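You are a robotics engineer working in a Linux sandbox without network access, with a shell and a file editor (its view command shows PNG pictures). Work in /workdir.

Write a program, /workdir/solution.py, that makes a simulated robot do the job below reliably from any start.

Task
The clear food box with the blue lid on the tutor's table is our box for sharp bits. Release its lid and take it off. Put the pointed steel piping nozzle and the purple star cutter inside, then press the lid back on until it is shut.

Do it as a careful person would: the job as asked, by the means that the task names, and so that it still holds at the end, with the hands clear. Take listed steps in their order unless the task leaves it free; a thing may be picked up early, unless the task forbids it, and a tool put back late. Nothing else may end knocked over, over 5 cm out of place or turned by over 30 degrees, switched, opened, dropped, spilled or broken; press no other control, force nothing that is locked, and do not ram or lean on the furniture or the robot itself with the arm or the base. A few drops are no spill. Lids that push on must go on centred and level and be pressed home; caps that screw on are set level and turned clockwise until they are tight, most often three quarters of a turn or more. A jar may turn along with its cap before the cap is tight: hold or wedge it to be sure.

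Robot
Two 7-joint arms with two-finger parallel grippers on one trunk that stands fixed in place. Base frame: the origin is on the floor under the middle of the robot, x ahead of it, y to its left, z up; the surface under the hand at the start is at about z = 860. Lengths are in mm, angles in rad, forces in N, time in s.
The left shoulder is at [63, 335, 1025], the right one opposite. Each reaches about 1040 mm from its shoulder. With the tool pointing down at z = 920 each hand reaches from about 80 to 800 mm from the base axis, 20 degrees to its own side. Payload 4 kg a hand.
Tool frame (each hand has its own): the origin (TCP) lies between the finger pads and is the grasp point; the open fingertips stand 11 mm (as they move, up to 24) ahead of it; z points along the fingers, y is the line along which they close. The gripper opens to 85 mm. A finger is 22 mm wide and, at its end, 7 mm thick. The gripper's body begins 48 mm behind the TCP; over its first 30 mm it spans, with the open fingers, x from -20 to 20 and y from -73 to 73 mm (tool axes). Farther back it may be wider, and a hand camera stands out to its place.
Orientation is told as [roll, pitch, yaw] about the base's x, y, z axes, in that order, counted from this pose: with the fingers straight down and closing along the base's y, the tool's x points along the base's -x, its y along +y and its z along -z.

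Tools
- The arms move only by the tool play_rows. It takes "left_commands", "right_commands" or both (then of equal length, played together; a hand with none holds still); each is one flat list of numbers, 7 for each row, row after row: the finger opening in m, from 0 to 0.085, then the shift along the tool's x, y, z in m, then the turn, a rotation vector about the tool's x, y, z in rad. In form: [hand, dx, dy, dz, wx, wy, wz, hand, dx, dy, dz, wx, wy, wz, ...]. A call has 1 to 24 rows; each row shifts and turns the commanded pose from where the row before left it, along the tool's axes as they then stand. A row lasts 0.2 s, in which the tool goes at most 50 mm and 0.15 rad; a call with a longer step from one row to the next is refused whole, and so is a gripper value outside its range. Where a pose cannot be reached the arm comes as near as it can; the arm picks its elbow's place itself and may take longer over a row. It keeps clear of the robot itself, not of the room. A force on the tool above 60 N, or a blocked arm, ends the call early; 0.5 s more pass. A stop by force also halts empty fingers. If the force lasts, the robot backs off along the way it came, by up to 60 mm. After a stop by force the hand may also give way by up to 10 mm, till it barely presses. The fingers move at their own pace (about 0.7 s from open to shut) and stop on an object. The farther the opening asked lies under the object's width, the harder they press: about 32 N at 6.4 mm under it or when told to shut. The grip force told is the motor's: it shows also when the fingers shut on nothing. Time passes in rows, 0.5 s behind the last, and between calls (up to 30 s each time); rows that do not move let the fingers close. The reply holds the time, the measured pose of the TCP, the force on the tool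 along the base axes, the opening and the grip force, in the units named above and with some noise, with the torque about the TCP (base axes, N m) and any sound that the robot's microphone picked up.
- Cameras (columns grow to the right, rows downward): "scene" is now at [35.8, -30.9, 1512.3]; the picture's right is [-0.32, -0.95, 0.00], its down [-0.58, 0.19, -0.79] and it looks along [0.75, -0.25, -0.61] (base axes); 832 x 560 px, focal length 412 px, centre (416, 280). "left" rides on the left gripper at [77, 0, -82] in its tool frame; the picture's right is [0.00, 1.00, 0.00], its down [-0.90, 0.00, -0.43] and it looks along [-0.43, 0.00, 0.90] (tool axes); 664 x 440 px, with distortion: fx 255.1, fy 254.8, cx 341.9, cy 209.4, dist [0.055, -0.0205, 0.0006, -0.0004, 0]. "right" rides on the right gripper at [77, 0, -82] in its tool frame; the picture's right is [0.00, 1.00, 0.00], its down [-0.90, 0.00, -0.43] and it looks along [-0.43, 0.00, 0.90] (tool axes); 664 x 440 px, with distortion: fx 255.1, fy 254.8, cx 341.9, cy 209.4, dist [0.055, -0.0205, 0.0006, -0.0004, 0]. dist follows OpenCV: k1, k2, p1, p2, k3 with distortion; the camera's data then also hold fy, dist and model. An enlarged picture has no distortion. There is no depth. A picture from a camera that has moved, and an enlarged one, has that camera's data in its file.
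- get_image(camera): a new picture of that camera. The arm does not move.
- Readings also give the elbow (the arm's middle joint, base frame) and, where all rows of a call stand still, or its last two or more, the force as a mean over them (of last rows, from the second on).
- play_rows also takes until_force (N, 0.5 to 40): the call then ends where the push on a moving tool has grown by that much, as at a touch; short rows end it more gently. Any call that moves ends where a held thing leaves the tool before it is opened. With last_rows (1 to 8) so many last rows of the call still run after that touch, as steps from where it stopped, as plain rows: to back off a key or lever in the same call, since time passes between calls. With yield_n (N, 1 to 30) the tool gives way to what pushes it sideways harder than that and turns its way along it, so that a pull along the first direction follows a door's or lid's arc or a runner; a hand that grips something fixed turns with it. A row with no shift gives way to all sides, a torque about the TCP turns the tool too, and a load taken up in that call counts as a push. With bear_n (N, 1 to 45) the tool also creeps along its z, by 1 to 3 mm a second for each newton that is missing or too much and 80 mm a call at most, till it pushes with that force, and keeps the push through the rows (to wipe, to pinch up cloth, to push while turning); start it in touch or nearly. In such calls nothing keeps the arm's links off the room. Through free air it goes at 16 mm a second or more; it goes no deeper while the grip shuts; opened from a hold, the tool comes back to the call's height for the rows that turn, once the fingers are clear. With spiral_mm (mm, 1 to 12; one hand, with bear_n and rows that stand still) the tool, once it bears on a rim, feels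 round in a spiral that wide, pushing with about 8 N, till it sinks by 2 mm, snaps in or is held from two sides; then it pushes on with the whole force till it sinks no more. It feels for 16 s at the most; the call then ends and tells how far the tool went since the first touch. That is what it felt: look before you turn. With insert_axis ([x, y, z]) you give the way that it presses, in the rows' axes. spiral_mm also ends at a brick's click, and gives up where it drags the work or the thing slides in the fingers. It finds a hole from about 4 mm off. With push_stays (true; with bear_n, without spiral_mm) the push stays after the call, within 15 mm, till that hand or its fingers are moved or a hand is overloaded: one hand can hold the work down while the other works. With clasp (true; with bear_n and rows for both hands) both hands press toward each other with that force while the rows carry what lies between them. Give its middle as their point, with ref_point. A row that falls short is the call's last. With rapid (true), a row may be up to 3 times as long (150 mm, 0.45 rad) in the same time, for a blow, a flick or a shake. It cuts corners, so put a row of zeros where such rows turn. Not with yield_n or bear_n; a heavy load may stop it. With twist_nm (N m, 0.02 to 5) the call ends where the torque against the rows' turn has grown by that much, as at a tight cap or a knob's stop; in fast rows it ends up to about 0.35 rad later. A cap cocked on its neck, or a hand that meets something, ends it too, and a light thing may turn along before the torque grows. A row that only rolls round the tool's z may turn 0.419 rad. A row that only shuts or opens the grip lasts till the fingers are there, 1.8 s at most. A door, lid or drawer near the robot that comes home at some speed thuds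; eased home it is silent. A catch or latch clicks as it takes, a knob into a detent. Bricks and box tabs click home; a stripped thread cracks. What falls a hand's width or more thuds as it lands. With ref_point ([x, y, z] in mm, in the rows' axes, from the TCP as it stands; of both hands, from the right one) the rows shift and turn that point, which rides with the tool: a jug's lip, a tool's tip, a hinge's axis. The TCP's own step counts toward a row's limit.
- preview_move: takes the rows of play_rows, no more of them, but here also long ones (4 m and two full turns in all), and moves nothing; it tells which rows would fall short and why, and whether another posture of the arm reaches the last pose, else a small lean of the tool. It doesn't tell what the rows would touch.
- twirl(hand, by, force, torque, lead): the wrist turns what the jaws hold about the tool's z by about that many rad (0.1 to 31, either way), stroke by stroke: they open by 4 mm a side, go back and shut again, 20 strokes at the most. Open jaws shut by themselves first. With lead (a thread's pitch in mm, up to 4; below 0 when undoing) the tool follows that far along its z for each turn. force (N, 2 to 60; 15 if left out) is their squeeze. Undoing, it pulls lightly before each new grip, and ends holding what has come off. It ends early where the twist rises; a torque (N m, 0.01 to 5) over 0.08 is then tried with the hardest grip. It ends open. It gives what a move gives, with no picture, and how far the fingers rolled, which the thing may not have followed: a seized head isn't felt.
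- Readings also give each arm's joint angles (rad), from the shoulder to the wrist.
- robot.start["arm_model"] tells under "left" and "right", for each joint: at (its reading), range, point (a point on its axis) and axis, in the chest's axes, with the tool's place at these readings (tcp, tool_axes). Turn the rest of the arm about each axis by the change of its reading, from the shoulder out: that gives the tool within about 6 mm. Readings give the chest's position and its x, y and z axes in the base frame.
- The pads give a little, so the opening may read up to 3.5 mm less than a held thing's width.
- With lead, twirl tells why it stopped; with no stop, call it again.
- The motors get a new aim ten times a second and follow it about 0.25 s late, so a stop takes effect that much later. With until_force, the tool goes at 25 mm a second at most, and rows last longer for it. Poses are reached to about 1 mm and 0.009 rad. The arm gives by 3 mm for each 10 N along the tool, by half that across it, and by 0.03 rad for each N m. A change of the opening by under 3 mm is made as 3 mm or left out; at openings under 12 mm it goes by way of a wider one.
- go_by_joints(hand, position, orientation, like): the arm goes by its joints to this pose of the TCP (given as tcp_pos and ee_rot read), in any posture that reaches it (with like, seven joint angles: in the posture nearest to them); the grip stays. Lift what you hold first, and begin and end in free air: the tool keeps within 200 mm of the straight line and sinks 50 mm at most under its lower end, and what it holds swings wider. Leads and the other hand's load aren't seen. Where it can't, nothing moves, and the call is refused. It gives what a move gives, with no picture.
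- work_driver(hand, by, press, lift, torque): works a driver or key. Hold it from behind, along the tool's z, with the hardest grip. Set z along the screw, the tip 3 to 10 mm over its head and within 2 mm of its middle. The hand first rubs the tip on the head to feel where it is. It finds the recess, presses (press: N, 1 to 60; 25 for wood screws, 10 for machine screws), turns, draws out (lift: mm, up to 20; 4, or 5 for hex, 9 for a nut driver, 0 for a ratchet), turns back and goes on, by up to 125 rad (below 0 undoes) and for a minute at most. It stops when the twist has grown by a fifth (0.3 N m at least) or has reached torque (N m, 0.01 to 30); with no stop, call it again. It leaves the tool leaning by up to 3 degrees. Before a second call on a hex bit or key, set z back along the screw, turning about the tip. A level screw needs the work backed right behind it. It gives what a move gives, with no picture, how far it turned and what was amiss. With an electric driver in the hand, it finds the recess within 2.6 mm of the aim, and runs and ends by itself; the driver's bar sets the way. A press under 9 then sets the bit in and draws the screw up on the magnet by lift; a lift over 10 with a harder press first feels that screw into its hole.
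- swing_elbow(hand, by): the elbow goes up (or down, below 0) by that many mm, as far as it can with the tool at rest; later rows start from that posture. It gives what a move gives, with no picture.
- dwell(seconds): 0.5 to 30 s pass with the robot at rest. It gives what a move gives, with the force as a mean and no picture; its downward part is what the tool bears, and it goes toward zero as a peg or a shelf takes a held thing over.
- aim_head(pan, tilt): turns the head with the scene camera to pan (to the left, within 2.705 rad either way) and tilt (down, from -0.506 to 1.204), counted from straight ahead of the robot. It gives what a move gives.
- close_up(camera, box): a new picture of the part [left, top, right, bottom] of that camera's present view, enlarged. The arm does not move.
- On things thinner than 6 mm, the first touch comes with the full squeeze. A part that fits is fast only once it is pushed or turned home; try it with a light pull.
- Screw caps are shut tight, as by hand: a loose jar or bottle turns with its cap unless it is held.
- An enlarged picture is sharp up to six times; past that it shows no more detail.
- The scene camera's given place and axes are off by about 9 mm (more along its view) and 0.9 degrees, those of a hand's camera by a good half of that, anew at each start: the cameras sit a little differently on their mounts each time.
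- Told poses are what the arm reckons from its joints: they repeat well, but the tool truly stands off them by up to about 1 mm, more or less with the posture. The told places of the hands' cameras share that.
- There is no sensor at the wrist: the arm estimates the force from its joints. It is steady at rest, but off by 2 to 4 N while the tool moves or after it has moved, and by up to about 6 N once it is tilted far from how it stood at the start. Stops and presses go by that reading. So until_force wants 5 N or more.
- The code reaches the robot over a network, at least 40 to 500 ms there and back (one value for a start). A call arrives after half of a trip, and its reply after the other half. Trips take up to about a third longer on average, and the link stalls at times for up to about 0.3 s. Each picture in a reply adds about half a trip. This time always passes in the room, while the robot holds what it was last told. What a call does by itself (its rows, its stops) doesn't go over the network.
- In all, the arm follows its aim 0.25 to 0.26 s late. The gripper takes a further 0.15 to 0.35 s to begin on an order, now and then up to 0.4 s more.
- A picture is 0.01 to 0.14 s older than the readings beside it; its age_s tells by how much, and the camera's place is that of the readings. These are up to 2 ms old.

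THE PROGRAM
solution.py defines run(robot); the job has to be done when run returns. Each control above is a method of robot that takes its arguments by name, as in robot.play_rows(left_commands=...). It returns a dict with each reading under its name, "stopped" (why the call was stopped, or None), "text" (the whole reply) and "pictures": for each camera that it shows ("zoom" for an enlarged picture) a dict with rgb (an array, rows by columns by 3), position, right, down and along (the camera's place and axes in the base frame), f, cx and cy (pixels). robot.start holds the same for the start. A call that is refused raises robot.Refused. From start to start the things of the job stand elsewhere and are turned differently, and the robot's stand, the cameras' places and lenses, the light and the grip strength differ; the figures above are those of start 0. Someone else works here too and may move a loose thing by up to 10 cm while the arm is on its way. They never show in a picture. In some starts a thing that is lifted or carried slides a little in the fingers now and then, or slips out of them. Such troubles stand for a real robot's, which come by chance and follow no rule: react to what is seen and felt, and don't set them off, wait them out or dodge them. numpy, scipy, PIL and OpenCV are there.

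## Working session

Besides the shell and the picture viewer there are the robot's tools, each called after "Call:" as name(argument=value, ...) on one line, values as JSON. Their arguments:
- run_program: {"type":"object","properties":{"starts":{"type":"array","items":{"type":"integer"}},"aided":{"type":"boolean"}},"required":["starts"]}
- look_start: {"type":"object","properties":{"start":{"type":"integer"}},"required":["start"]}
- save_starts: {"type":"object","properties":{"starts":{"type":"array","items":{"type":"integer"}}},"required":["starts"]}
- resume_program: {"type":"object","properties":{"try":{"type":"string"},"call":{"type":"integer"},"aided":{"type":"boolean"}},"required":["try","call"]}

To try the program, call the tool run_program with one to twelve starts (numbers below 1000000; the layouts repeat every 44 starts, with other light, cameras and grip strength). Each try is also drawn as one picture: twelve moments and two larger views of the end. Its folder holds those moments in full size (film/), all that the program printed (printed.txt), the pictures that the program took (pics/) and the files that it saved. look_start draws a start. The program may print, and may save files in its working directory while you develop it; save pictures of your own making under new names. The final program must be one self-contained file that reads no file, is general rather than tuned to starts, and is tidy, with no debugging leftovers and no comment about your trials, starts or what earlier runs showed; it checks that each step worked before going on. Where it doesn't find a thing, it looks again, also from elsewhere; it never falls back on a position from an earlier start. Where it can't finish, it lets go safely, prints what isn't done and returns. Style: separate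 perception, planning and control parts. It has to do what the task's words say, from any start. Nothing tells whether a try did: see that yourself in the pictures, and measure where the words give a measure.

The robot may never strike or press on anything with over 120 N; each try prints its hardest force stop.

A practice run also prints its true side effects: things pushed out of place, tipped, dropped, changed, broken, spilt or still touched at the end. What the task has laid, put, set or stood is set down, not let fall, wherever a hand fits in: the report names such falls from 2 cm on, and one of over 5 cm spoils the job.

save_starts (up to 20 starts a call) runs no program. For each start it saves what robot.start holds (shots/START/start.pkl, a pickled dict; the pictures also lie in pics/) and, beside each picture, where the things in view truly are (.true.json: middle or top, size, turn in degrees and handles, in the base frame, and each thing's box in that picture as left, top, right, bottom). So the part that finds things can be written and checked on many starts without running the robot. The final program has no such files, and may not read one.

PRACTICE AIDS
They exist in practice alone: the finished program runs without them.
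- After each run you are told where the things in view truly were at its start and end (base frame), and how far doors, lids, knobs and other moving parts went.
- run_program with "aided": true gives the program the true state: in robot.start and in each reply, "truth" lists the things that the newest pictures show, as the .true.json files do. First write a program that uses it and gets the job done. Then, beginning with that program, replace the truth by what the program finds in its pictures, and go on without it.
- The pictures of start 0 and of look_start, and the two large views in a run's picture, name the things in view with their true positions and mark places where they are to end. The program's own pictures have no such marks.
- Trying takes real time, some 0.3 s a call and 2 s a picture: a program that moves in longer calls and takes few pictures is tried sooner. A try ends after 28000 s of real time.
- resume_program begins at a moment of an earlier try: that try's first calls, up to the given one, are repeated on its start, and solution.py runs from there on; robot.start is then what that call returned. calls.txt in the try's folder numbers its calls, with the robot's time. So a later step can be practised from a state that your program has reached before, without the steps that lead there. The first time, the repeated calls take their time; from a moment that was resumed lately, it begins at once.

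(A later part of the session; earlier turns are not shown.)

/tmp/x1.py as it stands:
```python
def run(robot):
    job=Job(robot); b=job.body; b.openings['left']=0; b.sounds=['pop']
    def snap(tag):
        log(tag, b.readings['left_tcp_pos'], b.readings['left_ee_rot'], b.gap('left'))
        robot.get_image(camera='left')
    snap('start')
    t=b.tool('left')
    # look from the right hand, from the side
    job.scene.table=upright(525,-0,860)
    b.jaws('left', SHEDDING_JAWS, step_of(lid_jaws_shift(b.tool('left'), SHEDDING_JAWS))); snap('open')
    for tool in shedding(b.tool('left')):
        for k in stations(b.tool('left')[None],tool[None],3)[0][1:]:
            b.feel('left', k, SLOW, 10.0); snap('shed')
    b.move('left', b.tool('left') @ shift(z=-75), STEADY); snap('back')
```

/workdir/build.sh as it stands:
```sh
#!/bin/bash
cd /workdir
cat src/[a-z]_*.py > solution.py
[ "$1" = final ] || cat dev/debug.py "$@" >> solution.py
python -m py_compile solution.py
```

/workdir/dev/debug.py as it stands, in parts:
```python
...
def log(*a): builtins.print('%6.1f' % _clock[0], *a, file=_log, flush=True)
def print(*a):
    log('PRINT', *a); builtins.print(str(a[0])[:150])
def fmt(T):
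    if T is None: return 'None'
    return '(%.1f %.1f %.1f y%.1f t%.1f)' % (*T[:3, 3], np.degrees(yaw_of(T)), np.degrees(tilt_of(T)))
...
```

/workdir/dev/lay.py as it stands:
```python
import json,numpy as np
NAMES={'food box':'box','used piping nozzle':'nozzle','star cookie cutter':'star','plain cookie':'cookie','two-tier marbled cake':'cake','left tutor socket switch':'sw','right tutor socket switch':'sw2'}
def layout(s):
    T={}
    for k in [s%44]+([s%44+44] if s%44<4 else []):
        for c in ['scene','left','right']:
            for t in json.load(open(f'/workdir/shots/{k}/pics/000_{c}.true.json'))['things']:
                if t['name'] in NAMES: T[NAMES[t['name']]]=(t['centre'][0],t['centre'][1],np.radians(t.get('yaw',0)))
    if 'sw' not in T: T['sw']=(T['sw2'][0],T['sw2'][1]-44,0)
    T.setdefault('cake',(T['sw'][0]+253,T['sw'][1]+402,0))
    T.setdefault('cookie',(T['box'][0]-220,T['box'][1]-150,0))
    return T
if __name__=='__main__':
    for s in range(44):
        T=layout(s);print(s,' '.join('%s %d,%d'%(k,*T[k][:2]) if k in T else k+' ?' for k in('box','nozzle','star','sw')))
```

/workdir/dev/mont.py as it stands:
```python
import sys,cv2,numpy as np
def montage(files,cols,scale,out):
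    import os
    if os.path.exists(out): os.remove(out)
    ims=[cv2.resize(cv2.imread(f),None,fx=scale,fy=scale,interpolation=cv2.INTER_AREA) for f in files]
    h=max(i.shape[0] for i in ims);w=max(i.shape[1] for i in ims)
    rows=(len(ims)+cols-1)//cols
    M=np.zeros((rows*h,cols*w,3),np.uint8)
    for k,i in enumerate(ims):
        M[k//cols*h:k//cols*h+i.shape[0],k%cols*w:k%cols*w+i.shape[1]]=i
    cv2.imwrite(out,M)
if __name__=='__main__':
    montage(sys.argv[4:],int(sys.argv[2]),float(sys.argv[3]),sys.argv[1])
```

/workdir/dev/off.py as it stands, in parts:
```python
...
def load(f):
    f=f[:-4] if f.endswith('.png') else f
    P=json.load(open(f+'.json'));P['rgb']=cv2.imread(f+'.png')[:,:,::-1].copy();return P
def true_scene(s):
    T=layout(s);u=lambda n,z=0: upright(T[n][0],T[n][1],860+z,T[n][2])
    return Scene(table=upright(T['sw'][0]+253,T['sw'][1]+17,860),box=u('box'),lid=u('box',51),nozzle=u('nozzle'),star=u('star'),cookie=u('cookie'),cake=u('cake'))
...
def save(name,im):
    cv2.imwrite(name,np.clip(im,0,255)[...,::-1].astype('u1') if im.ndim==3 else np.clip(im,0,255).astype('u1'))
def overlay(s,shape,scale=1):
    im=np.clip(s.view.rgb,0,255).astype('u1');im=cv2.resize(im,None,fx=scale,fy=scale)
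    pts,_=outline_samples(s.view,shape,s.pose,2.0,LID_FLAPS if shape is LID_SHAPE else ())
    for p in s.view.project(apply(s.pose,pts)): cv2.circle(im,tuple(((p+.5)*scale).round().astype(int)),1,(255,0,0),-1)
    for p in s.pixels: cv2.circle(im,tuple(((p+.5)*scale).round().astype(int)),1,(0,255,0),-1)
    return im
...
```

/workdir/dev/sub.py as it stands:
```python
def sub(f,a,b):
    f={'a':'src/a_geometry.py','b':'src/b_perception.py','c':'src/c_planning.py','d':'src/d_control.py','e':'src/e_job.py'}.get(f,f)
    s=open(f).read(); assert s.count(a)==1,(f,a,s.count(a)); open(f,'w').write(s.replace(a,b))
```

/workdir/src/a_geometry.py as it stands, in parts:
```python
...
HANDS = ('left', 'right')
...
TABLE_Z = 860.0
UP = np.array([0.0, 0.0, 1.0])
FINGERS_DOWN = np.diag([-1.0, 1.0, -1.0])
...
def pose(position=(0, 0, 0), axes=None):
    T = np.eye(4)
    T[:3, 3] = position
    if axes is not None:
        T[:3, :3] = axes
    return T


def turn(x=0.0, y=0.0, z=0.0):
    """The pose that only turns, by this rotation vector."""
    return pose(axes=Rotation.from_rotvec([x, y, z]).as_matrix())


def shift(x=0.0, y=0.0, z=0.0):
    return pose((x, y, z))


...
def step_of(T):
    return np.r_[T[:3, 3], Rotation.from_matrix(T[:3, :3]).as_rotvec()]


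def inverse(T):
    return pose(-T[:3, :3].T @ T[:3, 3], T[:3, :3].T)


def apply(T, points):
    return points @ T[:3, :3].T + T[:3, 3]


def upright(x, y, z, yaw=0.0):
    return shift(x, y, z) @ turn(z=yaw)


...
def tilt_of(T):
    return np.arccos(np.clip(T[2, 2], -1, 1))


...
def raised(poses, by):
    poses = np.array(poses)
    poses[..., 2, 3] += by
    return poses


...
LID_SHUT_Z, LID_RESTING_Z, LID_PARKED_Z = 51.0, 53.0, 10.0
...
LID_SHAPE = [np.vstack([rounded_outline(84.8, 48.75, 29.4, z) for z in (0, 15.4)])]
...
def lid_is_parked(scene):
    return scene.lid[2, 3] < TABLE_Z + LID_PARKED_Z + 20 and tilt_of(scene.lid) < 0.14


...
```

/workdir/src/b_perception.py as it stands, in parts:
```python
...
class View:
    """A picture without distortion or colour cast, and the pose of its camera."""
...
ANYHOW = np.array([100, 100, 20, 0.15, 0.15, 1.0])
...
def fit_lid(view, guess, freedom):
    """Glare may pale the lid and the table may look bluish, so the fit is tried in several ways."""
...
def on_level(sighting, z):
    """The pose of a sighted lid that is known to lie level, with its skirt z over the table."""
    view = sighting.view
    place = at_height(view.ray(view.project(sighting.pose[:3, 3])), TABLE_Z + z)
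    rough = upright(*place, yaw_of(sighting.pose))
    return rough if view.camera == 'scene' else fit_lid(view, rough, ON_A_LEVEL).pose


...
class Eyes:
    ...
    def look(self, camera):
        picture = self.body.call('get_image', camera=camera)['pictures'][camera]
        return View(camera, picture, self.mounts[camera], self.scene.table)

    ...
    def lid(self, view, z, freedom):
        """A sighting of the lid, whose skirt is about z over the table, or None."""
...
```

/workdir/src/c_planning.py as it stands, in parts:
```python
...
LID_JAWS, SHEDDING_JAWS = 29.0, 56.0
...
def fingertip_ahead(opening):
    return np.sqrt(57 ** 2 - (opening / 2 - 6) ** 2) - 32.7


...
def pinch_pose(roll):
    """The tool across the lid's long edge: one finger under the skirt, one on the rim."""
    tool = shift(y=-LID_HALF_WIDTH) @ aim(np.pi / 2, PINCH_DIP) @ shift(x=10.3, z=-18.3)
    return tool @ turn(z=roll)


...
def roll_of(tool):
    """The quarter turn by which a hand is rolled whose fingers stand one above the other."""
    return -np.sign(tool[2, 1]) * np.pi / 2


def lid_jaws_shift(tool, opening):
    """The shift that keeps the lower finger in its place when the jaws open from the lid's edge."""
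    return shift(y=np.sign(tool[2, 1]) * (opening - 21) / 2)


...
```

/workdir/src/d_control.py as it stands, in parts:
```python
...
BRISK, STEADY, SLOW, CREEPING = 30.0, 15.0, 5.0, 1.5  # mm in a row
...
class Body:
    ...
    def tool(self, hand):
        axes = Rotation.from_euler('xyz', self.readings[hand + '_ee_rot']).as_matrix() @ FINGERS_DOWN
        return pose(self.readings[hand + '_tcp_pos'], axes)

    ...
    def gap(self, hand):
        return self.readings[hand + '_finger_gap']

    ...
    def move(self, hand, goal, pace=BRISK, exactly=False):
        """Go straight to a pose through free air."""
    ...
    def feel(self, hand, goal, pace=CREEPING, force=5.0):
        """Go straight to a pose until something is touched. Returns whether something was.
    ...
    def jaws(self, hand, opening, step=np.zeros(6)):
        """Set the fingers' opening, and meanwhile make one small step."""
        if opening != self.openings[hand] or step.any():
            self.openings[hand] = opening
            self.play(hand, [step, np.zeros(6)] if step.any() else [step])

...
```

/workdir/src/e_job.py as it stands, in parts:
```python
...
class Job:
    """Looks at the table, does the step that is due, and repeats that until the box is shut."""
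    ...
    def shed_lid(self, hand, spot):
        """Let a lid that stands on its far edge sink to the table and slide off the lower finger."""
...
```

View /tmp/m2.png

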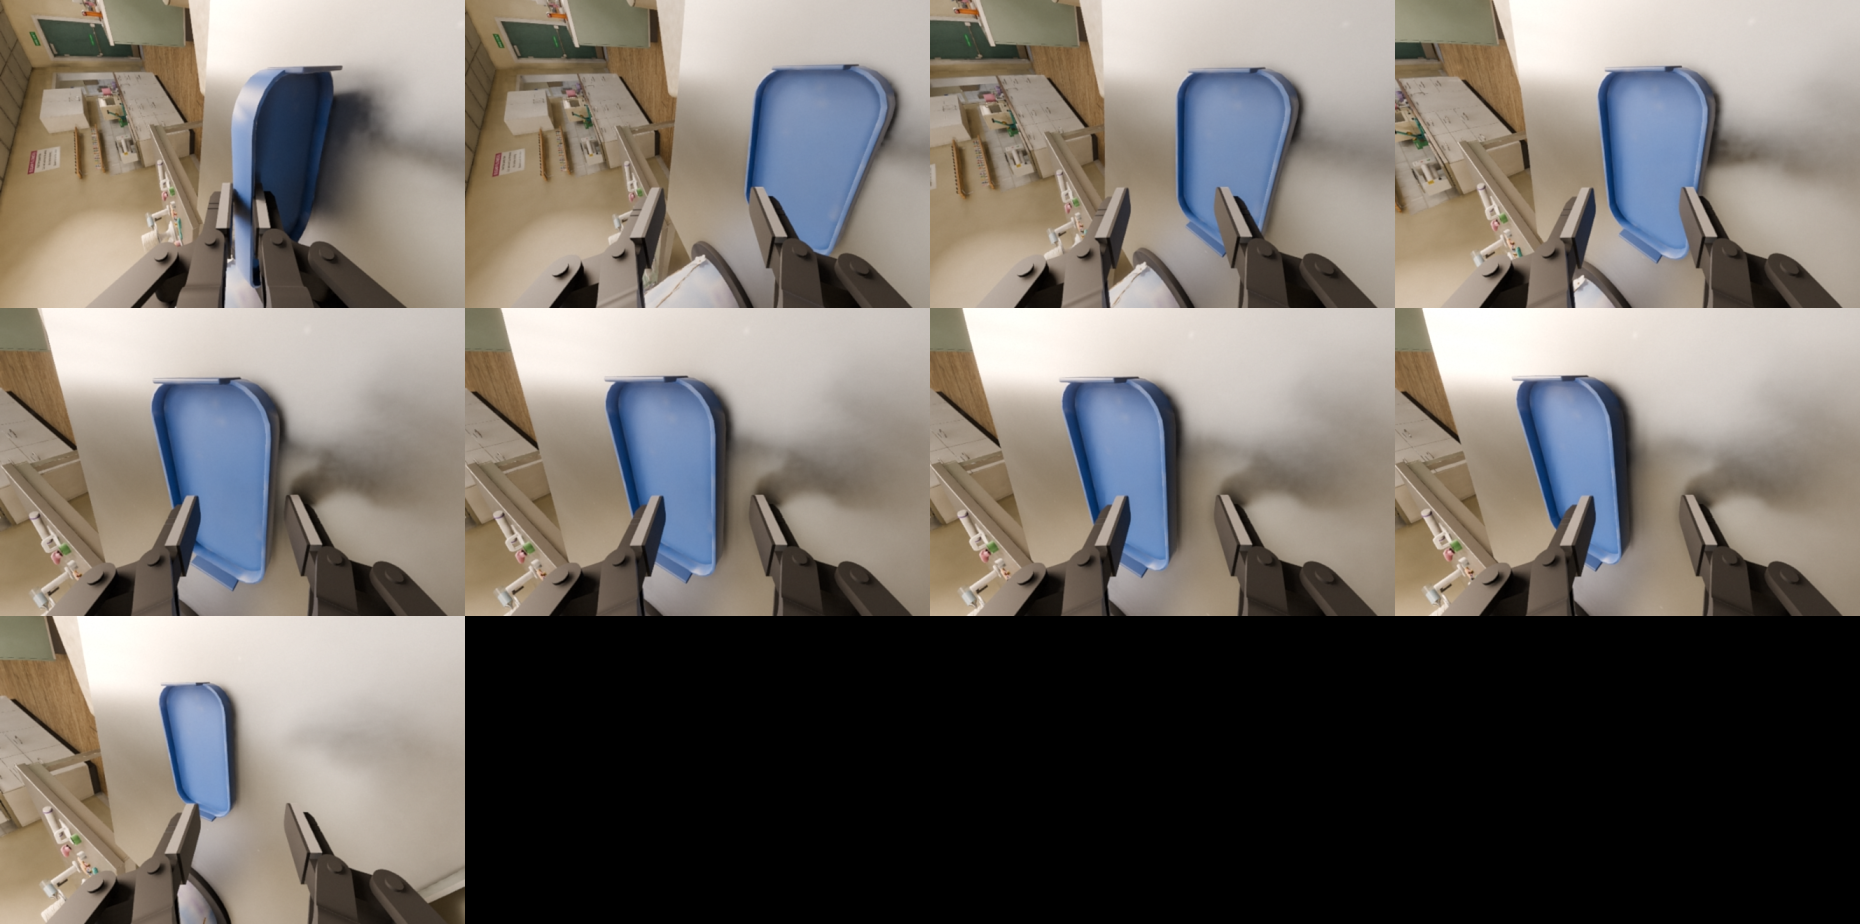

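```bash
cd /workdir && cp -r src src_bak_085 && cat > /tmp/e1.py <<'EOF'
from sub import sub
sub('c','''def shedding(tool):
    """The open jaws' way out from under a lid that hangs: down and back, so steep that it slides off."""
    fingertip = shift(y=-np.sign(tool[2, 1]) * (SHEDDING_JAWS / 2 + 7), z=fingertip_ahead(SHEDDING_JAWS))
    start''','''def lower_fingertip(tool):
    """Where in the tool's frame the lower finger ends, with the jaws open to shed the lid."""
    return shift(y=-np.sign(tool[2, 1]) * (SHEDDING_JAWS / 2 + 7), z=fingertip_ahead(SHEDDING_JAWS))


def shedding_shift(tool):
    """The least shift that keeps the opening jaws off the table; a hanging lid that is lifted swings over."""
    return shift(y=max(0, TABLE_Z + 4 - (tool @ lower_fingertip(tool))[2, 3]) / tool[2, 1])


def shedding(tool):
    """The open jaws' way out from under a lid that hangs: down and back, so steep that it slides off."""
    fingertip = lower_fingertip(tool)
    start''')
sub('c','''def lid_jaws_shift(tool, opening):
    """The shift that keeps the lower finger in its place when the jaws open from the lid's edge."""
    return shift(y=np.sign(tool[2, 1]) * (opening - 21) / 2)''','''def lid_jaws_shift(tool):
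    """The shift that keeps the lower finger in its place when the jaws open from the lid's edge."""
    return shift(y=np.sign(tool[2, 1]) * (LID_JAWS - 21) / 2)''')
sub('e','step_of(lid_jaws_shift(body.tool(hand), LID_JAWS))','step_of(lid_jaws_shift(body.tool(hand)))')
sub('e','step_of(lid_jaws_shift(body.tool(hand), SHEDDING_JAWS))','step_of(shedding_shift(body.tool(hand)))')
EOF
./py /tmp/e1.py && sed -i "s/step_of(lid_jaws_shift(b.tool('left'), SHEDDING_JAWS))/step_of(shedding_shift(b.tool('left')))/" /tmp/x1.py && ./build.sh /tmp/x1.py; grep -l "Not done" runs/*/printed.txt | tr '\n' ' '; echo; grep -l "shed\|swung" runs/*/log.txt runs/*/printed.txt | tr '\n' ' '
```

```text
runs/019_start6/printed.txt runs/020_start6/printed.txt runs/021_start0/printed.txt runs/021_start6/printed.txt runs/022_start2/printed.txt runs/022_start5/printed.txt runs/022_start7/printed.txt runs/022_start8/printed.txt runs/026_start2/printed.txt runs/026_start3/printed.txt runs/026_start7/printed.txt runs/026_start8/printed.txt runs/029_start3/printed.txt runs/029_start7/printed.txt runs/030_start3/printed.txt runs/030_start7/printed.txt runs/031_start11/printed.txt runs/032_start14/printed.txt runs/032_start15/printed.txt runs/032_start16/printed.txt runs/032_start19/printed.txt runs/035_start30/printed.txt runs/037_start34/printed.txt runs/037_start36/printed.txt runs/037_start43/printed.txt runs/038_start36/printed.txt runs/039_start89/printed.txt runs/039_start96/printed.txt runs/041_start100/printed.txt runs/041_start103/printed.txt runs/041_start104/printed.txt runs/041_start89/printed.txt runs/042_start107/printed.txt runs/042_start108/printed.txt runs/042_start110/printed.txt runs/042_start114/printed.txt runs/046_start107/printed.txt runs/046_start108/printed.txt runs/046_start114/printed.txt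 runs/055_start88888/printed.txt runs/056_start456789/printed.txt runs/056_start88888/printed.txt runs/063_start2008/printed.txt runs/066_start2008/printed.txt runs/068_start2002/printed.txt runs/068_start2009/printed.txt runs/070_start31022/printed.txt runs/071_start3009/printed.txt runs/071_start3010/printed.txt runs/071_start3011/printed.txt runs/080_start4005/printed.txt runs/085_start7008/printed.txt 
runs/086_start7008/log.txt runs/074_start3010/printed.txt runs/075_start3011/printed.txt runs/082_start5008/printed.txt runs/085_start7010/printed.txt 
```

Call:
resume_program(try="085_start7008", call=235)

```text
start 7008: the program ran to its end; ended at 414 s after 17 calls; force stops 0; side effects: none; picture: runs/087_start7008/film.png
truly, at the start (base frame, mm): food box middle [630.0, -172.0, 890.0], turned 90.0 degrees; used piping nozzle middle [722.0, -109.0, 881.0], turned -58.0 degrees; star cookie cutter middle [519.0, -235.0, 870.0], turned -143.0 degrees; plain cookie middle [410.0, -322.0, 864.0], turned 90.0 degrees; left tutor socket switch middle [272.0, 33.0, 931.0], turned to -7.0 degrees (shut -7.0, open 7.0); right tutor socket switch middle [272.0, 77.0, 931.0], turned to -7.0 degrees (shut -7.0, open 7.0); lid middle [630.0, -172.0, 919.0], turned 90.0 degrees
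truly, at the end (base frame, mm): food box middle [631.0, -171.0, 890.0], turned 89.0 degrees; used piping nozzle middle [722.0, -109.0, 881.0], turned -58.0 degrees; star cookie cutter middle [519.0, -235.0, 870.0], turned -143.0 degrees; left tutor socket switch middle [272.0, 33.0, 931.0], turned to -7.0 degrees (shut -7.0, open 7.0); right tutor socket switch middle [272.0, 77.0, 931.0], turned to -7.0 degrees (shut -7.0, open 7.0); lid middle [628.0, 61.0, 868.0], turned 111.0 degrees; plain cookie middle [410.0, -322.0, 864.0], turned 90.0 degrees
truly, parts that move: left tutor socket switch turns from -7 (shut) to 7 (open) degrees: -7 at the start, -7 to -7 on the way, -7 at the end; right tutor socket switch turns from -7 (shut) to 7 (open) degrees: -7 at the start, -7 to -7 on the way, -7 at the end
```

```bash
cd /workdir && grep -v '#' runs/087_start7008/log.txt; ./py dev/mont.py /tmp/m2.png 4 0.7 $(ls runs/087_start7008/pics/*left.png | head -4)
```

```text
   0.0 start [551.8, 24.4, 964.2] [-0.977, 0.007, 1.927] 13.7
 401.2 open [551.4, 24.6, 963.7] [-0.972, 0.002, 1.922] 55.9
 403.1 shed [542.0, 21.6, 941.6] [-0.824, 0.003, 1.922] 55.9
 404.9 shed [533.4, 17.9, 920.2] [-0.665, -0.003, 1.916] 55.9
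 406.9 shed [526.2, 15.7, 899.1] [-0.527, 0.004, 1.922] 55.9
 408.4 shed [514.5, 10.9, 899.1] [-0.525, 0.005, 1.922] 55.9
 409.9 shed [503.4, 7.6, 899.0] [-0.522, -0.002, 1.922] 55.9
 411.4 shed [492.3, 2.3, 898.7] [-0.522, -0.003, 1.922] 55.9
 413.5 back [457.9, -10.4, 963.9] [-0.522, -0.002, 1.922] 55.9
```

View /tmp/m2.png

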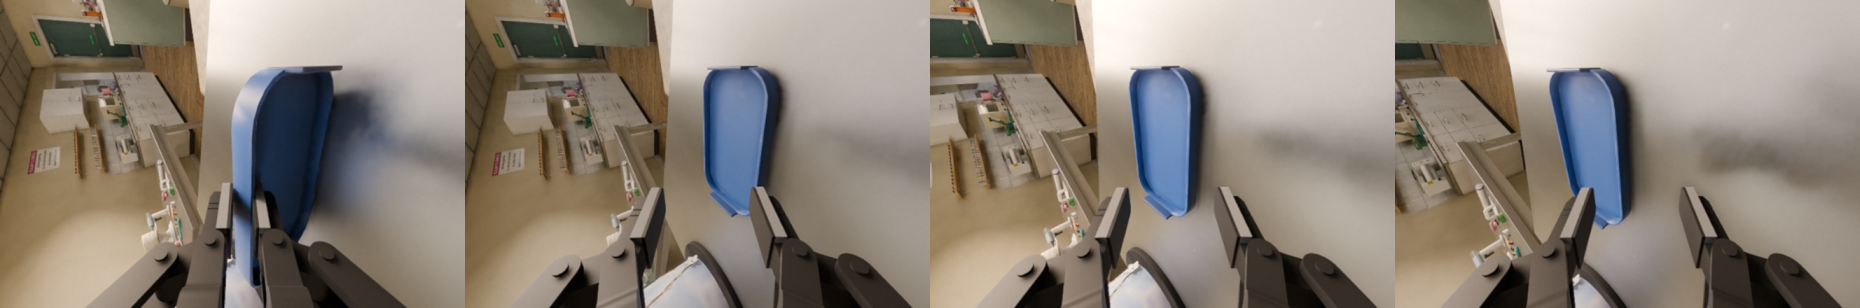

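```bash
cd /workdir && cat > /tmp/t2.py <<'EOF'
from off import *
S=true_scene(7008)
V=View('left',load('runs/087_start7008/pics/274_left'),np.eye(4),S.table)
tool=pose([551.8,24.4,964.2],Rotation.from_euler('xyz',[-0.977,0.007,1.927]).as_matrix()@FINGERS_DOWN)
grip=pinch_pose(roll_of(tool)); lid=tool@inverse(grip)
res=[]
for a in np.radians(range(0,130,10)):
    g=lid@shift(y=-46,z=8)@turn(x=-a)@shift(y=46,z=-8)
    s=fit_lid(V,g,ANYHOW); res.append(s)
    print(round(np.degrees(a)),s.pose[:3,3],'tilt %.1f sup %.2f'%(np.degrees(tilt_of(s.pose)),s.support),'low',apply(s.pose,LID_SHAPE[0])[:,2].min().round(1), step_of(inverse(s.pose)@tool)[:3])
s=max(res,key=lambda s:s.support)
save('/tmp/m2.png',overlay(s,LID_SHAPE,2))
EOF
./py /tmp/t2.py
```

```text
Traceback (most recent call last):
  File "/tmp/t2.py", line 3, in <module>
    V=View('left',load('runs/087_start7008/pics/274_left'),np.eye(4),S.table)
                  ~~~~^^^^^^^^^^^^^^^^^^^^^^^^^^^^^^^^^^^^
  File "/workdir/dev/off.py", line 8, in load
    P=json.load(open(f+'.json'));P['rgb']=cv2.imread(f+'.png')[:,:,::-1].copy();return P
                ~~~~^^^^^^^^^^^
FileNotFoundError: [Errno 2] No such file or directory: 'runs/087_start7008/pics/274_left.json'
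```

View /tmp/m2.png

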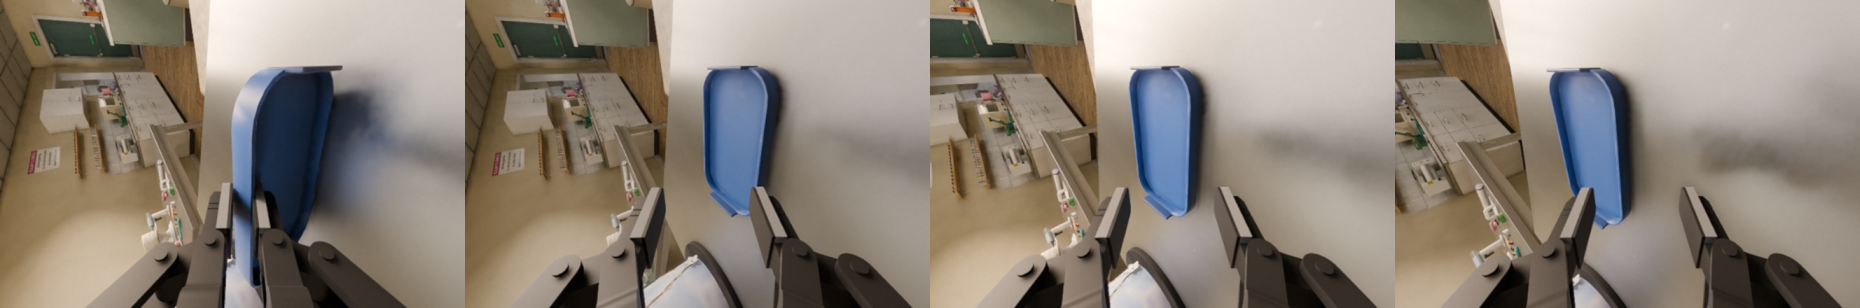

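```bash
cd /workdir && f=$(ls runs/087_start7008/pics/*left.png | head -1); echo $f; sed -i "s#runs/087_start7008/pics/274_left#${f%.png}#" /tmp/t2.py; ./py /tmp/t2.py
```

```text
runs/087_start7008/pics/275_left.png
0 [583.49  37.12 944.05] tilt 24.2 sup 0.34 low 912.2 [ 13.61 -36.88   5.15]
10 [587.43  93.34 911.67] tilt 33.7 sup 0.67 low 880.7 [ 38.21 -84.92  10.48]
20 [582.85  49.99 938.16] tilt 25.3 sup 0.35 low 906.2 [ 26.1  -39.69   6.37]
30 [577.02 103.98 917.5 ] tilt 31.7 sup 0.62 low 889.3 [ 57.1  -75.89  11.44]
40 [604.12  83.08 898.42] tilt 40.2 sup 0.54 low 863.7 [ 44.9  -92.01   5.1 ]
50 [550.29  36.91 911.41] tilt 79.6 sup 0.86 low 863.3 [ 12.03 -52.55   6.26]
60 [555.48  22.71 933.65] tilt 45.2 sup 0.50 low 885.6 [  6.74 -23.16  19.18]
70 [550.28  36.89 911.43] tilt 79.5 sup 0.86 low 863.4 [ 12.03 -52.52   6.3 ]
80 [550.31  36.9  911.4 ] tilt 79.6 sup 0.87 low 863.3 [ 12.02 -52.56   6.24]
90 [550.3   36.89 911.4 ] tilt 79.6 sup 0.86 low 863.4 [ 12.03 -52.56   6.27]
100 [550.29  36.88 911.41] tilt 79.6 sup 0.86 low 863.4 [ 12.01 -52.54   6.27]
110 [524.73  22.3  926.89] tilt 126.6 sup 0.37 low 877.2 [  8.13 -45.4   -1.13]
120 [524.87  22.36 926.8 ] tilt 126.5 sup 0.37 low 877.1 [  8.15 -45.39  -1.26]
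```

View /tmp/m2.png

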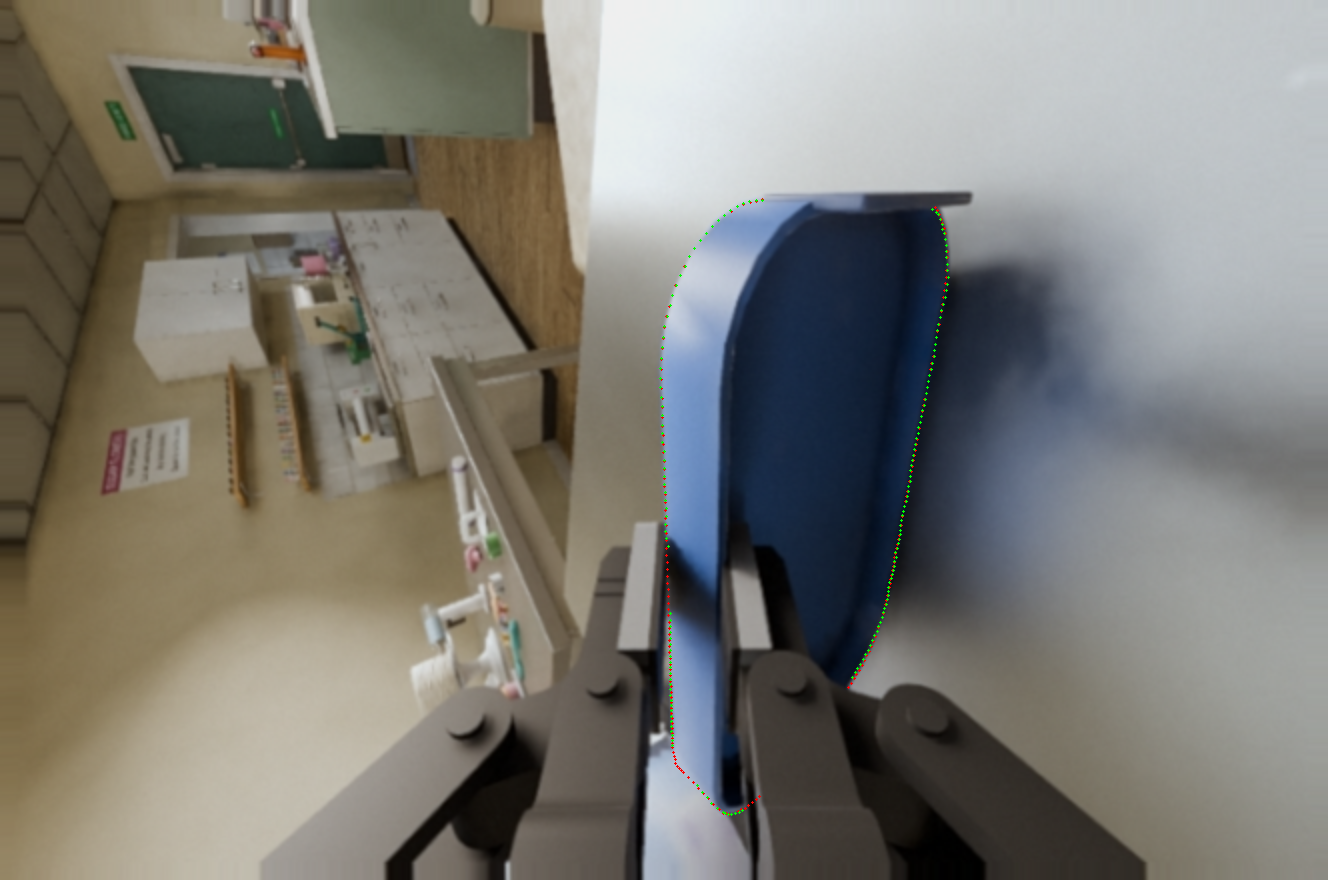

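```bash
cd /workdir && cat > /tmp/x1.py <<'EOF'
def hang(job,hand):
    b=job.body; V=job.eyes.look(hand); tool=b.tool(hand)
    lid=tool@inverse(pinch_pose(roll_of(tool)))
    s=max((fit_lid(V,lid@shift(y=-46,z=8)@turn(x=-a)@shift(y=46,z=-8),ANYHOW) for a in np.radians(range(0,130,10))),key=lambda s:s.support)
    return fmt(s.pose), round(s.support,2), apply(s.pose,LID_SHAPE[0])[:,2].min().round(1)
def run(robot):
    job=Job(robot); b=job.body; b.openings['left']=0; b.sounds=['pop']
    job.scene.table=upright(525,-0,860)
    def snap(tag):
        log(tag, b.readings['left_tcp_pos'], b.readings['left_ee_rot'], b.gap('left'), b.readings['left_contact_force'], hang(job,'left'))
    snap('start')
    t=b.tool('left')
    pivot=upright(*t[:2,3],TABLE_Z,np.arctan2(t[1,2],t[0,2]))@shift(x=12)
    for a in (0.15,0.3,0.45,0.6):
        p=pivot@turn(y=-a)@inverse(pivot)@t
        r=b.feel('left',pose(p[:3,3]-2*UP,t[:3,:3]),SLOW,15.0); snap('arc %s'%r)
    b.jaws('left', SHEDDING_JAWS, step_of(shedding_shift(b.tool('left')))); snap('open')
    for tool in shedding(b.tool('left')):
        b.feel('left', tool, SLOW, 10.0); snap('shed')
    b.move('left', b.tool('left') @ shift(z=-75), STEADY); snap('back')
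EOF
./build.sh /tmp/x1.py
```

```text
(no output)
```

Call:
resume_program(try="085_start7008", call=235)

```text
start 7008: the program ran to its end; ended at 420 s after 17 calls; force stops 0; side effects: none; picture: runs/088_start7008/film.png
truly, at the start (base frame, mm): food box middle [630.0, -172.0, 890.0], turned 90.0 degrees; used piping nozzle middle [722.0, -109.0, 881.0], turned -58.0 degrees; star cookie cutter middle [519.0, -235.0, 870.0], turned -143.0 degrees; plain cookie middle [410.0, -322.0, 864.0], turned 90.0 degrees; left tutor socket switch middle [272.0, 33.0, 931.0], turned to -7.0 degrees (shut -7.0, open 7.0); right tutor socket switch middle [272.0, 77.0, 931.0], turned to -7.0 degrees (shut -7.0, open 7.0); lid middle [630.0, -172.0, 919.0], turned 90.0 degrees
truly, at the end (base frame, mm): food box middle [631.0, -171.0, 890.0], turned 89.0 degrees; used piping nozzle middle [722.0, -109.0, 881.0], turned -58.0 degrees; star cookie cutter middle [519.0, -235.0, 870.0], turned -143.0 degrees; lid middle [519.0, 19.0, 878.0], turned 110.0 degrees; left tutor socket switch middle [272.0, 33.0, 931.0], turned to -7.0 degrees (shut -7.0, open 7.0); right tutor socket switch middle [272.0, 77.0, 931.0], turned to -7.0 degrees (shut -7.0, open 7.0); plain cookie middle [410.0, -322.0, 864.0], turned 90.0 degrees
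truly, parts that move: left tutor socket switch turns from -7 (shut) to 7 (open) degrees: -7 at the start, -7 to -7 on the way, -7 at the end; right tutor socket switch turns from -7 (shut) to 7 (open) degrees: -7 at the start, -7 to -7 on the way, -7 at the end
```

```bash
cd /workdir && grep -v '#' runs/088_start7008/log.txt; ./py dev/mont.py /tmp/m2.png 4 0.7 $(ls runs/088_start7008/pics/*left.png | head -8)
```

```text
   0.0 start [551.8, 24.4, 964.2] [-0.977, 0.007, 1.927] 13.7 [2.8, 1.1, 2.1] ('(550.3 36.9 911.4 y-67.7 t79.6)', np.float64(0.86), np.float64(863.4))
 401.5 arc False [538.2, 19.9, 963.7] [-0.988, 0.01, 1.92] 13.7 [5.1, 1.5, 8.1] ('(537.3 32.4 910.8 y-68.1 t79.0)', np.float64(0.86), np.float64(862.9))
 403.7 arc False [523.2, 14.0, 961.0] [-0.996, 0.005, 1.93] 14.8 [4.1, 2.7, 19.1] ('(527.1 28.1 909.6 y-68.2 t71.6)', np.float64(0.79), np.float64(862.9))
 405.9 arc False [507.3, 7.9, 937.1] [-0.951, 0.0, 1.92] 16.6 [1.0, 1.3, 4.9] ('(528.9 28.7 898.1 y-70.4 t43.2)', np.float64(0.86), np.float64(863.8))
 407.8 arc False [499.0, 5.0, 935.1] [-0.967, 0.003, 1.932] 16.6 [0.3, 0.8, 0.5] ('(521.9 26.6 896.1 y-69.0 t42.4)', np.float64(0.84), np.float64(862.4))
 410.2 open [499.4, 5.0, 935.6] [-0.967, 0.005, 1.932] 55.9 [0.7, 0.8, 0.5] ('(494.0 24.6 885.3 y-77.3 t59.0)', np.float64(0.66), np.float64(832.4))
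 413.7 shed [473.1, -5.3, 899.5] [-0.518, 0.005, 1.927] 55.9 [1.2, -0.1, 0.3] ('(475.0 -25.6 882.1 y-83.7 t69.3)', np.float64(0.66), np.float64(809.7))
 416.8 shed [440.3, -16.8, 897.7] [-0.522, -0.003, 1.927] 55.9 [0.8, 0.4, 1.2] ('(509.7 38.1 844.0 y-65.6 t25.4)', np.float64(0.39), np.float64(818.6))
 419.4 back [404.7, -30.2, 963.6] [-0.524, -0.002, 1.925] 55.9 [2.0, -0.1, -0.3] ('(473.6 -78.9 925.7 y-65.8 t42.2)', np.float64(0.17), np.float64(888.4))
```

View /tmp/m2.png

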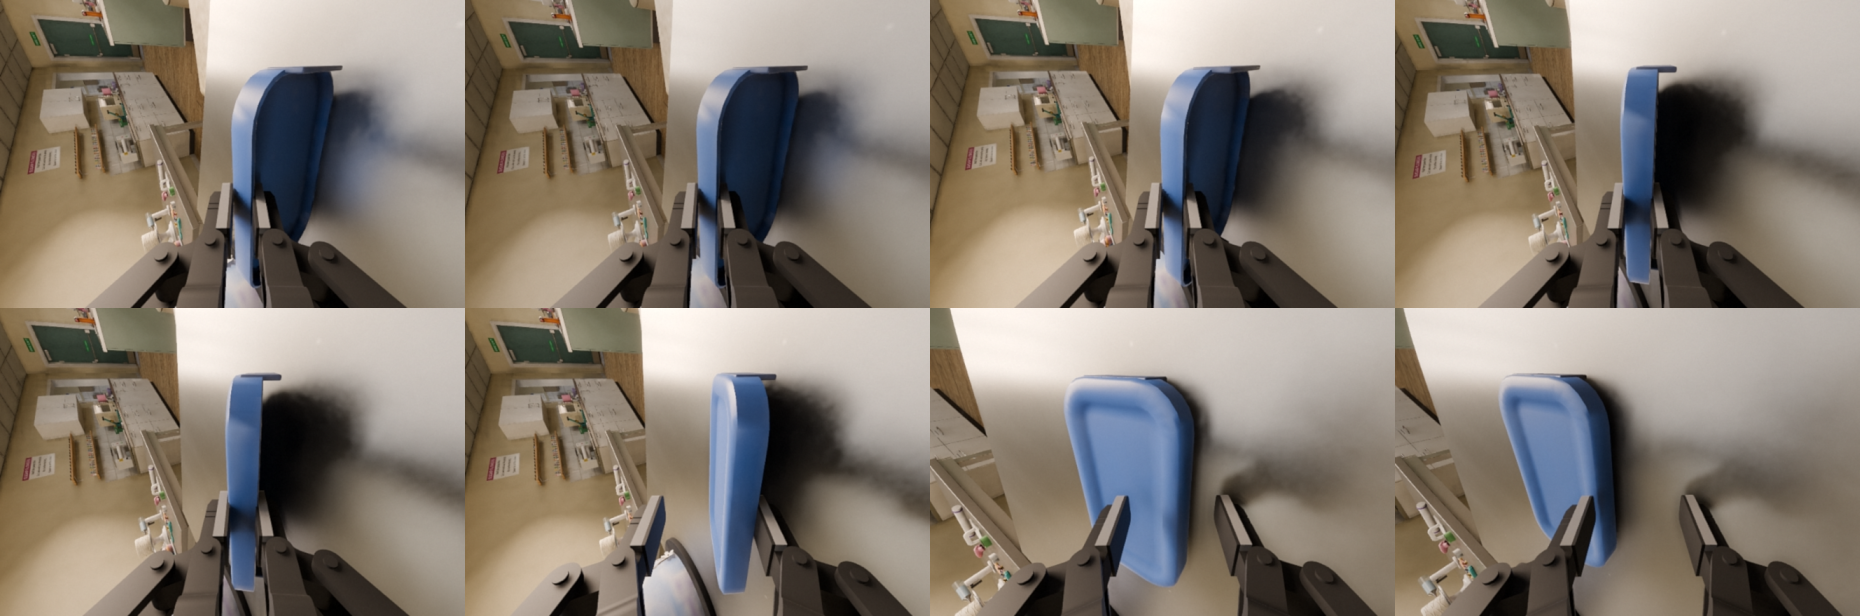

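```bash
cd /workdir && cat > /tmp/e2.py <<'EOF'
from sub import sub
sub('c','''def lower_fingertip(tool):''','''def leaning_back(tool):
    """The arc on which a hand leans a lid that stands steeply on its far edge; upright, it would fall over."""
    height = tool[2, 3] - TABLE_Z
    radius, ahead = max(height, 105.0), np.r_[tool[:2, 2], 0] / np.linalg.norm(tool[:2, 2])
    angles = np.arange(np.arcsin(height / radius), 0.7, -0.15)[:, None]
    arc = radius * (np.sin(angles) * UP - np.cos(angles) * ahead)
    return [raised(shift(*(place - arc[0])) @ tool, -2) for place in arc[1:]]


def lower_fingertip(tool):''')
sub('c','''"""The least shift that keeps the opening jaws off the table; a hanging lid that is lifted swings over."""''',
 '''"""The least shift that keeps the opening jaws off the table."""''')
sub('e','''        self.scene.lid = spot
        body.jaws(hand, SHEDDING_JAWS''','''        self.scene.lid = spot
        for tool in leaning_back(body.tool(hand)):
            if body.feel(hand, tool, SLOW, 15.0):
                break
        body.jaws(hand, SHEDDING_JAWS''')
sub('b','''        """A lid that is shut, or lies on the table, is level at a known height; else it may lie anyhow."""''',
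'''        """A lid that is shut, or lies on the table, is level at a known height; else it may lie anyhow.

        In glare the head misjudges heights, so a lid that it sees where it was parked is still parked.
        """''')
sub('b','''        if sighting and lid_is_parked(replace(self.scene, lid=sighting.pose)):
            return on_level(sighting, LID_PARKED_Z)
        return sighting and sighting.pose
''','''        if sighting is None:
            return None
        parked = on_level(sighting, LID_PARKED_Z)
        unmoved = view.camera == 'scene' and np.linalg.norm((parked - self.scene.lid)[:2, 3]) < 25
        if unmoved and lid_is_parked(self.scene) or lid_is_parked(replace(self.scene, lid=sighting.pose)):
            return parked
        return sighting.pose
''')
EOF
./py /tmp/e2.py; awk 'length>115' src/*.py; grep -c '>> park_lid' runs/08[04]*/log.txt runs/071*/log.txt | grep -v ':0'; ls -t /tmp/*.py | head -30; for r in 074_start3010 075_start3011; do head -3 runs/$r/calls.txt; wc -l runs/$r/calls.txt; cat runs/$r/printed.txt | head; done; cat runs/082_start5008/printed.txt runs/085_start7010/printed.txt
```

```text
runs/071_start3010/log.txt:13
runs/071_start3011/log.txt:12
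/tmp/e2.py
/tmp/x1.py
/tmp/t2.py
/tmp/e1.py
/tmp/t1.py
/tmp/ed.py
/tmp/x.py
/tmp/n5.py
/tmp/s.py
/tmp/n4.py
/tmp/e.py
/tmp/n3.py
/tmp/n2.py
/tmp/n.py
/tmp/g.py
/tmp/v.py
/tmp/st.py
/tmp/s2008.py
/tmp/att9.py
/tmp/s1.py
/tmp/s0.py
/tmp/t3.py
/tmp/att4.py
/tmp/t.py
/tmp/ask.py
/tmp/c.py
/tmp/prof.py
/tmp/x96.py
/tmp/e4.py
/tmp/e3.py
1 4.5 s go_by_joints
2 9.0 s go_by_joints
3 17.3 s go_by_joints
87 runs/074_start3010/calls.txt
held [485.    5.5 903.1] 16.4 ([504.0, 19.0, 890.0], 131.0, 28, 0)
True
open [492.1  11.4 917.1] 56.0 ([504.0, 19.0, 890.0], 131.0, 27, 141)
shed False [471.7  -6.3 899.7] 56.0 ([488.0, 5.0, 885.0], 130.0, 18, 144)
shed False [444.3 -29.2 897.7] 56.0 ([482.0, 0.0, 878.0], 130.0, 0, 146)
back [415.9 -52.7 963.5] 56.0 ([482.0, 0.0, 878.0], 130.0, 0, 148)
1 4.3 s go_by_joints
2 8.7 s go_by_joints
3 13.0 s go_by_joints
87 runs/075_start3011/calls.txt
held [603.3  47.5 949.8] 16.0 ([627.0, 58.0, 907.0], 111.0, 61, 0)
True
open [612.7  51.9 964.2] 56.0 ([624.0, 59.0, 906.0], 111.0, 60, 143)
shed False [585.7  41.6 898.5] 56.0 ([607.0, 54.0, 883.0], 110.0, 12, 147)
shed False [553.6  31.1 898.8] 56.0 ([603.0, 53.0, 878.0], 110.0, 0, 149)
back [518.8  18.1 963.3] 56.0 ([603.0, 53.0, 878.0], 110.0, 0, 151)
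Trouble: the right hand lost what it held.
Trouble: the left fingers shut to 0 mm instead of 52.
Trouble: the left hand lost what it held.
Trouble: the lid has swung in the fingers.
Trouble while letting go: the right hand lost what it held.
Done: both sharp bits are in the shut box.
Trouble: the left hand lost what it held.
Trouble: the left hand lost what it held.
Trouble: the lid has swung in the fingers.
Trouble while letting go: the right hand lost what it held.
Done: both sharp bits are in the shut box.
```

```bash
cd /workdir && tail -14 runs/074_start3010/calls.txt; tail -14 runs/075_start3011/calls.txt; grep -n "#7[0-9] \|#8[0-2] " runs/071_start3010/log.txt | cut -c1-150;  grep -n "#7[0-9] \|#8[0-2] " runs/071_start3011/log.txt | cut -c1-150; cat > /tmp/x2.py <<'EOF'
def run(robot):
    job=Job(robot); b=job.body; b.sounds=['pop']
    hand=min(HANDS,key=lambda h: b.tool(h)[2,3]); b.openings[hand]=0
    log('held',hand,b.readings[hand+'_tcp_pos'],b.gap(hand))
    b.feel(hand, raised(b.tool(hand),-60), SLOW, 8.0)
    job.shed_lid(hand, pose())
    robot.get_image(camera=hand)
EOF
./build.sh /tmp/x2.py
```

```text
74 130.6 s play_rows
75 133.4 s play_rows
76 136.6 s play_rows
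77 137.5 s play_rows
78 139.1 s play_rows
79 139.2 s get_image
80 140.8 s play_rows
81 140.8 s get_image
82 143.5 s play_rows
83 143.6 s get_image
84 145.9 s play_rows
85 145.9 s get_image
86 147.8 s play_rows
87 147.9 s get_image
74 132.8 s get_image
75 134.3 s play_rows
76 137.7 s play_rows
77 139.5 s play_rows
78 140.8 s play_rows
79 141.0 s get_image
80 142.7 s play_rows
81 142.8 s get_image
82 146.6 s play_rows
83 146.8 s get_image
84 149.0 s play_rows
85 149.2 s get_image
86 151.2 s play_rows
87 151.3 s get_image
71: 121.1    #70 play r 14  [691.7, -187.7, 916.0] [0.005, 1.054, -1.566] F [-2.2, 0.4, -1.4] M [0.3, -0.03, -0.03] gap 85.2  
72: 122.5    #71 play r 4  [691.7, -205.1, 960.2] [0.005, 1.046, -1.567] F [-3.1, 0.8, -2.0] M [0.41, -0.24, -0.29] gap 85.2  
73: 129.2    #72 go_b r 0  [357.5, -579.2, 1220.7] [-0.002, 0.142, 2.442] F [1.7, 1.2, 1.2] M [0.09, 0.51, 0.17] gap 85.2  
76: 130.6    #74 play l 1  [616.2, -68.1, 953.8] [-1.239, -0.004, 1.576] F [1.1, -0.3, -2.3] M [-0.31, 0.01, 0.07] gap 20.4  
77: 133.4    #75 play l 11  [484.2, 3.5, 961.8] [-0.986, 0.009, 2.269] F [4.8, 0.1, -2.8] M [-0.16, 0.36, 0.32] gap 20.4  
78: 136.6    #76 play l 13 {'until_force': 8.0} [484.8, 4.9, 900.7] [-0.988, 0.009, 2.267] F [3.1, 0.6, -3.1] M [-0.01, 0.32, -0.06] gap 20.0  
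79: 137.5    #77 play l 10 {'until_force': 5.0} [485.6, 6.1, 903.2] [-0.997, 0.007, 2.269] F [2.1, 0.8, -0.2] M [0.05, 0.09, -0.18] gap 16.4 STOP stop
80: 139.1    #78 play l 11 {'until_force': 5.0} [485.1, 5.3, 903.2] [-1.0, 0.009, 2.271] F [2.7, 3.0, -1.8] M [-0.05, -0.02, -0.3] gap 16.4 STOP stopp
81: 140.6    #79 play l 2  [486.5, 6.7, 905.9] [-0.986, 0.002, 2.271] F [1.1, 2.2, -5.0] M [-0.26, -0.05, -0.42] gap 29.6  
82: 142.6    #80 play l 7  [471.0, -6.1, 906.9] [-0.986, 0.002, 2.269] F [3.6, 1.7, -4.3] M [-0.05, 0.22, -0.02] gap 29.6  
83: 144.4    #81 play l 6  [422.9, -46.8, 948.2] [-0.985, 0.003, 2.271] F [3.6, 1.6, -4.8] M [-0.09, 0.2, -0.04] gap 29.6  
84: 147.4    #82 go_b l 0  [429.8, 351.8, 1277.0] [-0.42, 0.391, -3.061] F [2.5, -0.7, -3.5] M [0.06, 0.38, -0.05] gap 29.6  
72: 121.4    #70 play r 1  [681.2, -215.7, 882.8] [-0.01, 1.12, -1.587] F [2.0, 2.7, -3.7] M [0.24, 0.28, 0.55] gap 85.2  
73: 124.7    #71 play r 13  [680.6, -274.6, 909.3] [0.011, 1.119, -1.569] F [0.7, 0.2, -3.0] M [0.39, 0.14, 0.47] gap 85.2  
74: 126.1    #72 play r 4  [681.4, -293.2, 954.8] [0.011, 1.119, -1.569] F [0.9, -0.5, -5.1] M [0.71, 0.24, 0.34] gap 85.2  
75: 132.6    #73 go_b r 0  [358.4, -579.2, 1221.7] [0.002, 0.145, 2.447] F [1.0, 0.8, -0.8] M [-0.05, 0.01, -0.03] gap 85.2  
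78: 134.3    #75 play l 1  [606.9, -155.6, 953.3] [-1.237, -0.005, 1.581] F [-0.5, 2.3, 2.7] M [0.05, 0.35, -0.31] gap 20.4  
79: 137.7    #76 play l 14  [602.7, 48.9, 961.5] [-0.965, 0.003, 1.922] F [-0.9, 0.4, 1.6] M [0.16, -0.41, -0.23] gap 20.4  
80: 139.5    #77 play l 13 {'until_force': 8.0} [602.6, 48.3, 950.1] [-0.969, 0.004, 1.925] F [-0.4, 1.1, 2.9] M [0.02, -0.09, -0.2] gap 16.0 STOP sto
81: 140.8    #78 play l 10 {'until_force': 8.0} [602.9, 47.7, 950.0] [-0.976, 0.003, 1.923] F [-0.5, 1.9, 2.0] M [-0.09, -0.38, -0.34] gap 16.0 STOP s
82: 141.9    #79 play l 2  [605.2, 49.3, 952.2] [-0.963, 0.0, 1.923] F [-1.9, 1.9, 1.0] M [-0.04, -0.3, -0.52] gap 29.6  
83: 143.9    #80 play l 7  [586.9, 42.4, 954.1] [-0.963, 0.0, 1.923] F [-0.8, 1.1, 0.8] M [0.15, -0.42, -0.24] gap 29.6  
84: 145.7    #81 play l 5  [528.6, 21.0, 996.4] [-0.963, 0.002, 1.918] F [-0.1, 1.0, 2.0] M [0.15, -0.02, -0.24] gap 29.6  
85: 148.5    #82 go_b l 0  [468.4, 426.9, 1221.6] [-0.602, 0.321, 3.112] F [0.4, 0.3, -0.1] M [0.06, -0.48, 0.23] gap 29.6  
```

Call:
resume_program(try="071_start3011", call=78)

```text
start 3011: the program ran to its end; ended at 156 s after 9 calls; force stops 0; side effects: none; picture: runs/089_start3011/film.png
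truly, at the start (base frame, mm): food box middle [680.0, -155.0, 890.0], turned 90.0 degrees; used piping nozzle middle [607.0, -187.0, 881.0], turned 174.0 degrees; star cookie cutter middle [541.0, -115.0, 870.0], turned -29.0 degrees; left tutor socket switch middle [322.0, 83.0, 931.0], turned to -7.0 degrees (shut -7.0, open 7.0); right tutor socket switch middle [322.0, 127.0, 931.0], turned to -7.0 degrees (shut -7.0, open 7.0); plain cookie middle [460.0, -305.0, 864.0], turned 90.0 degrees; lid middle [680.0, -155.0, 919.0], turned 90.0 degrees
truly, at the end (base frame, mm): food box middle [681.0, -153.0, 890.0], turned 90.0 degrees; used piping nozzle middle [607.0, -187.0, 881.0], turned 174.0 degrees; star cookie cutter middle [541.0, -115.0, 870.0], turned -29.0 degrees; lid middle [596.0, 48.0, 878.0], turned 110.0 degrees; left tutor socket switch middle [322.0, 83.0, 931.0], turned to -7.0 degrees (shut -7.0, open 7.0); right tutor socket switch middle [322.0, 127.0, 931.0], turned to -7.0 degrees (shut -7.0, open 7.0); plain cookie middle [460.0, -305.0, 864.0], turned 90.0 degrees
truly, parts that move: left tutor socket switch turns from -7 (shut) to 7 (open) degrees: -7 at the start, -7 to -7 on the way, -7 at the end; right tutor socket switch turns from -7 (shut) to 7 (open) degrees: -7 at the start, -7 to -7 on the way, -7 at the end
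```

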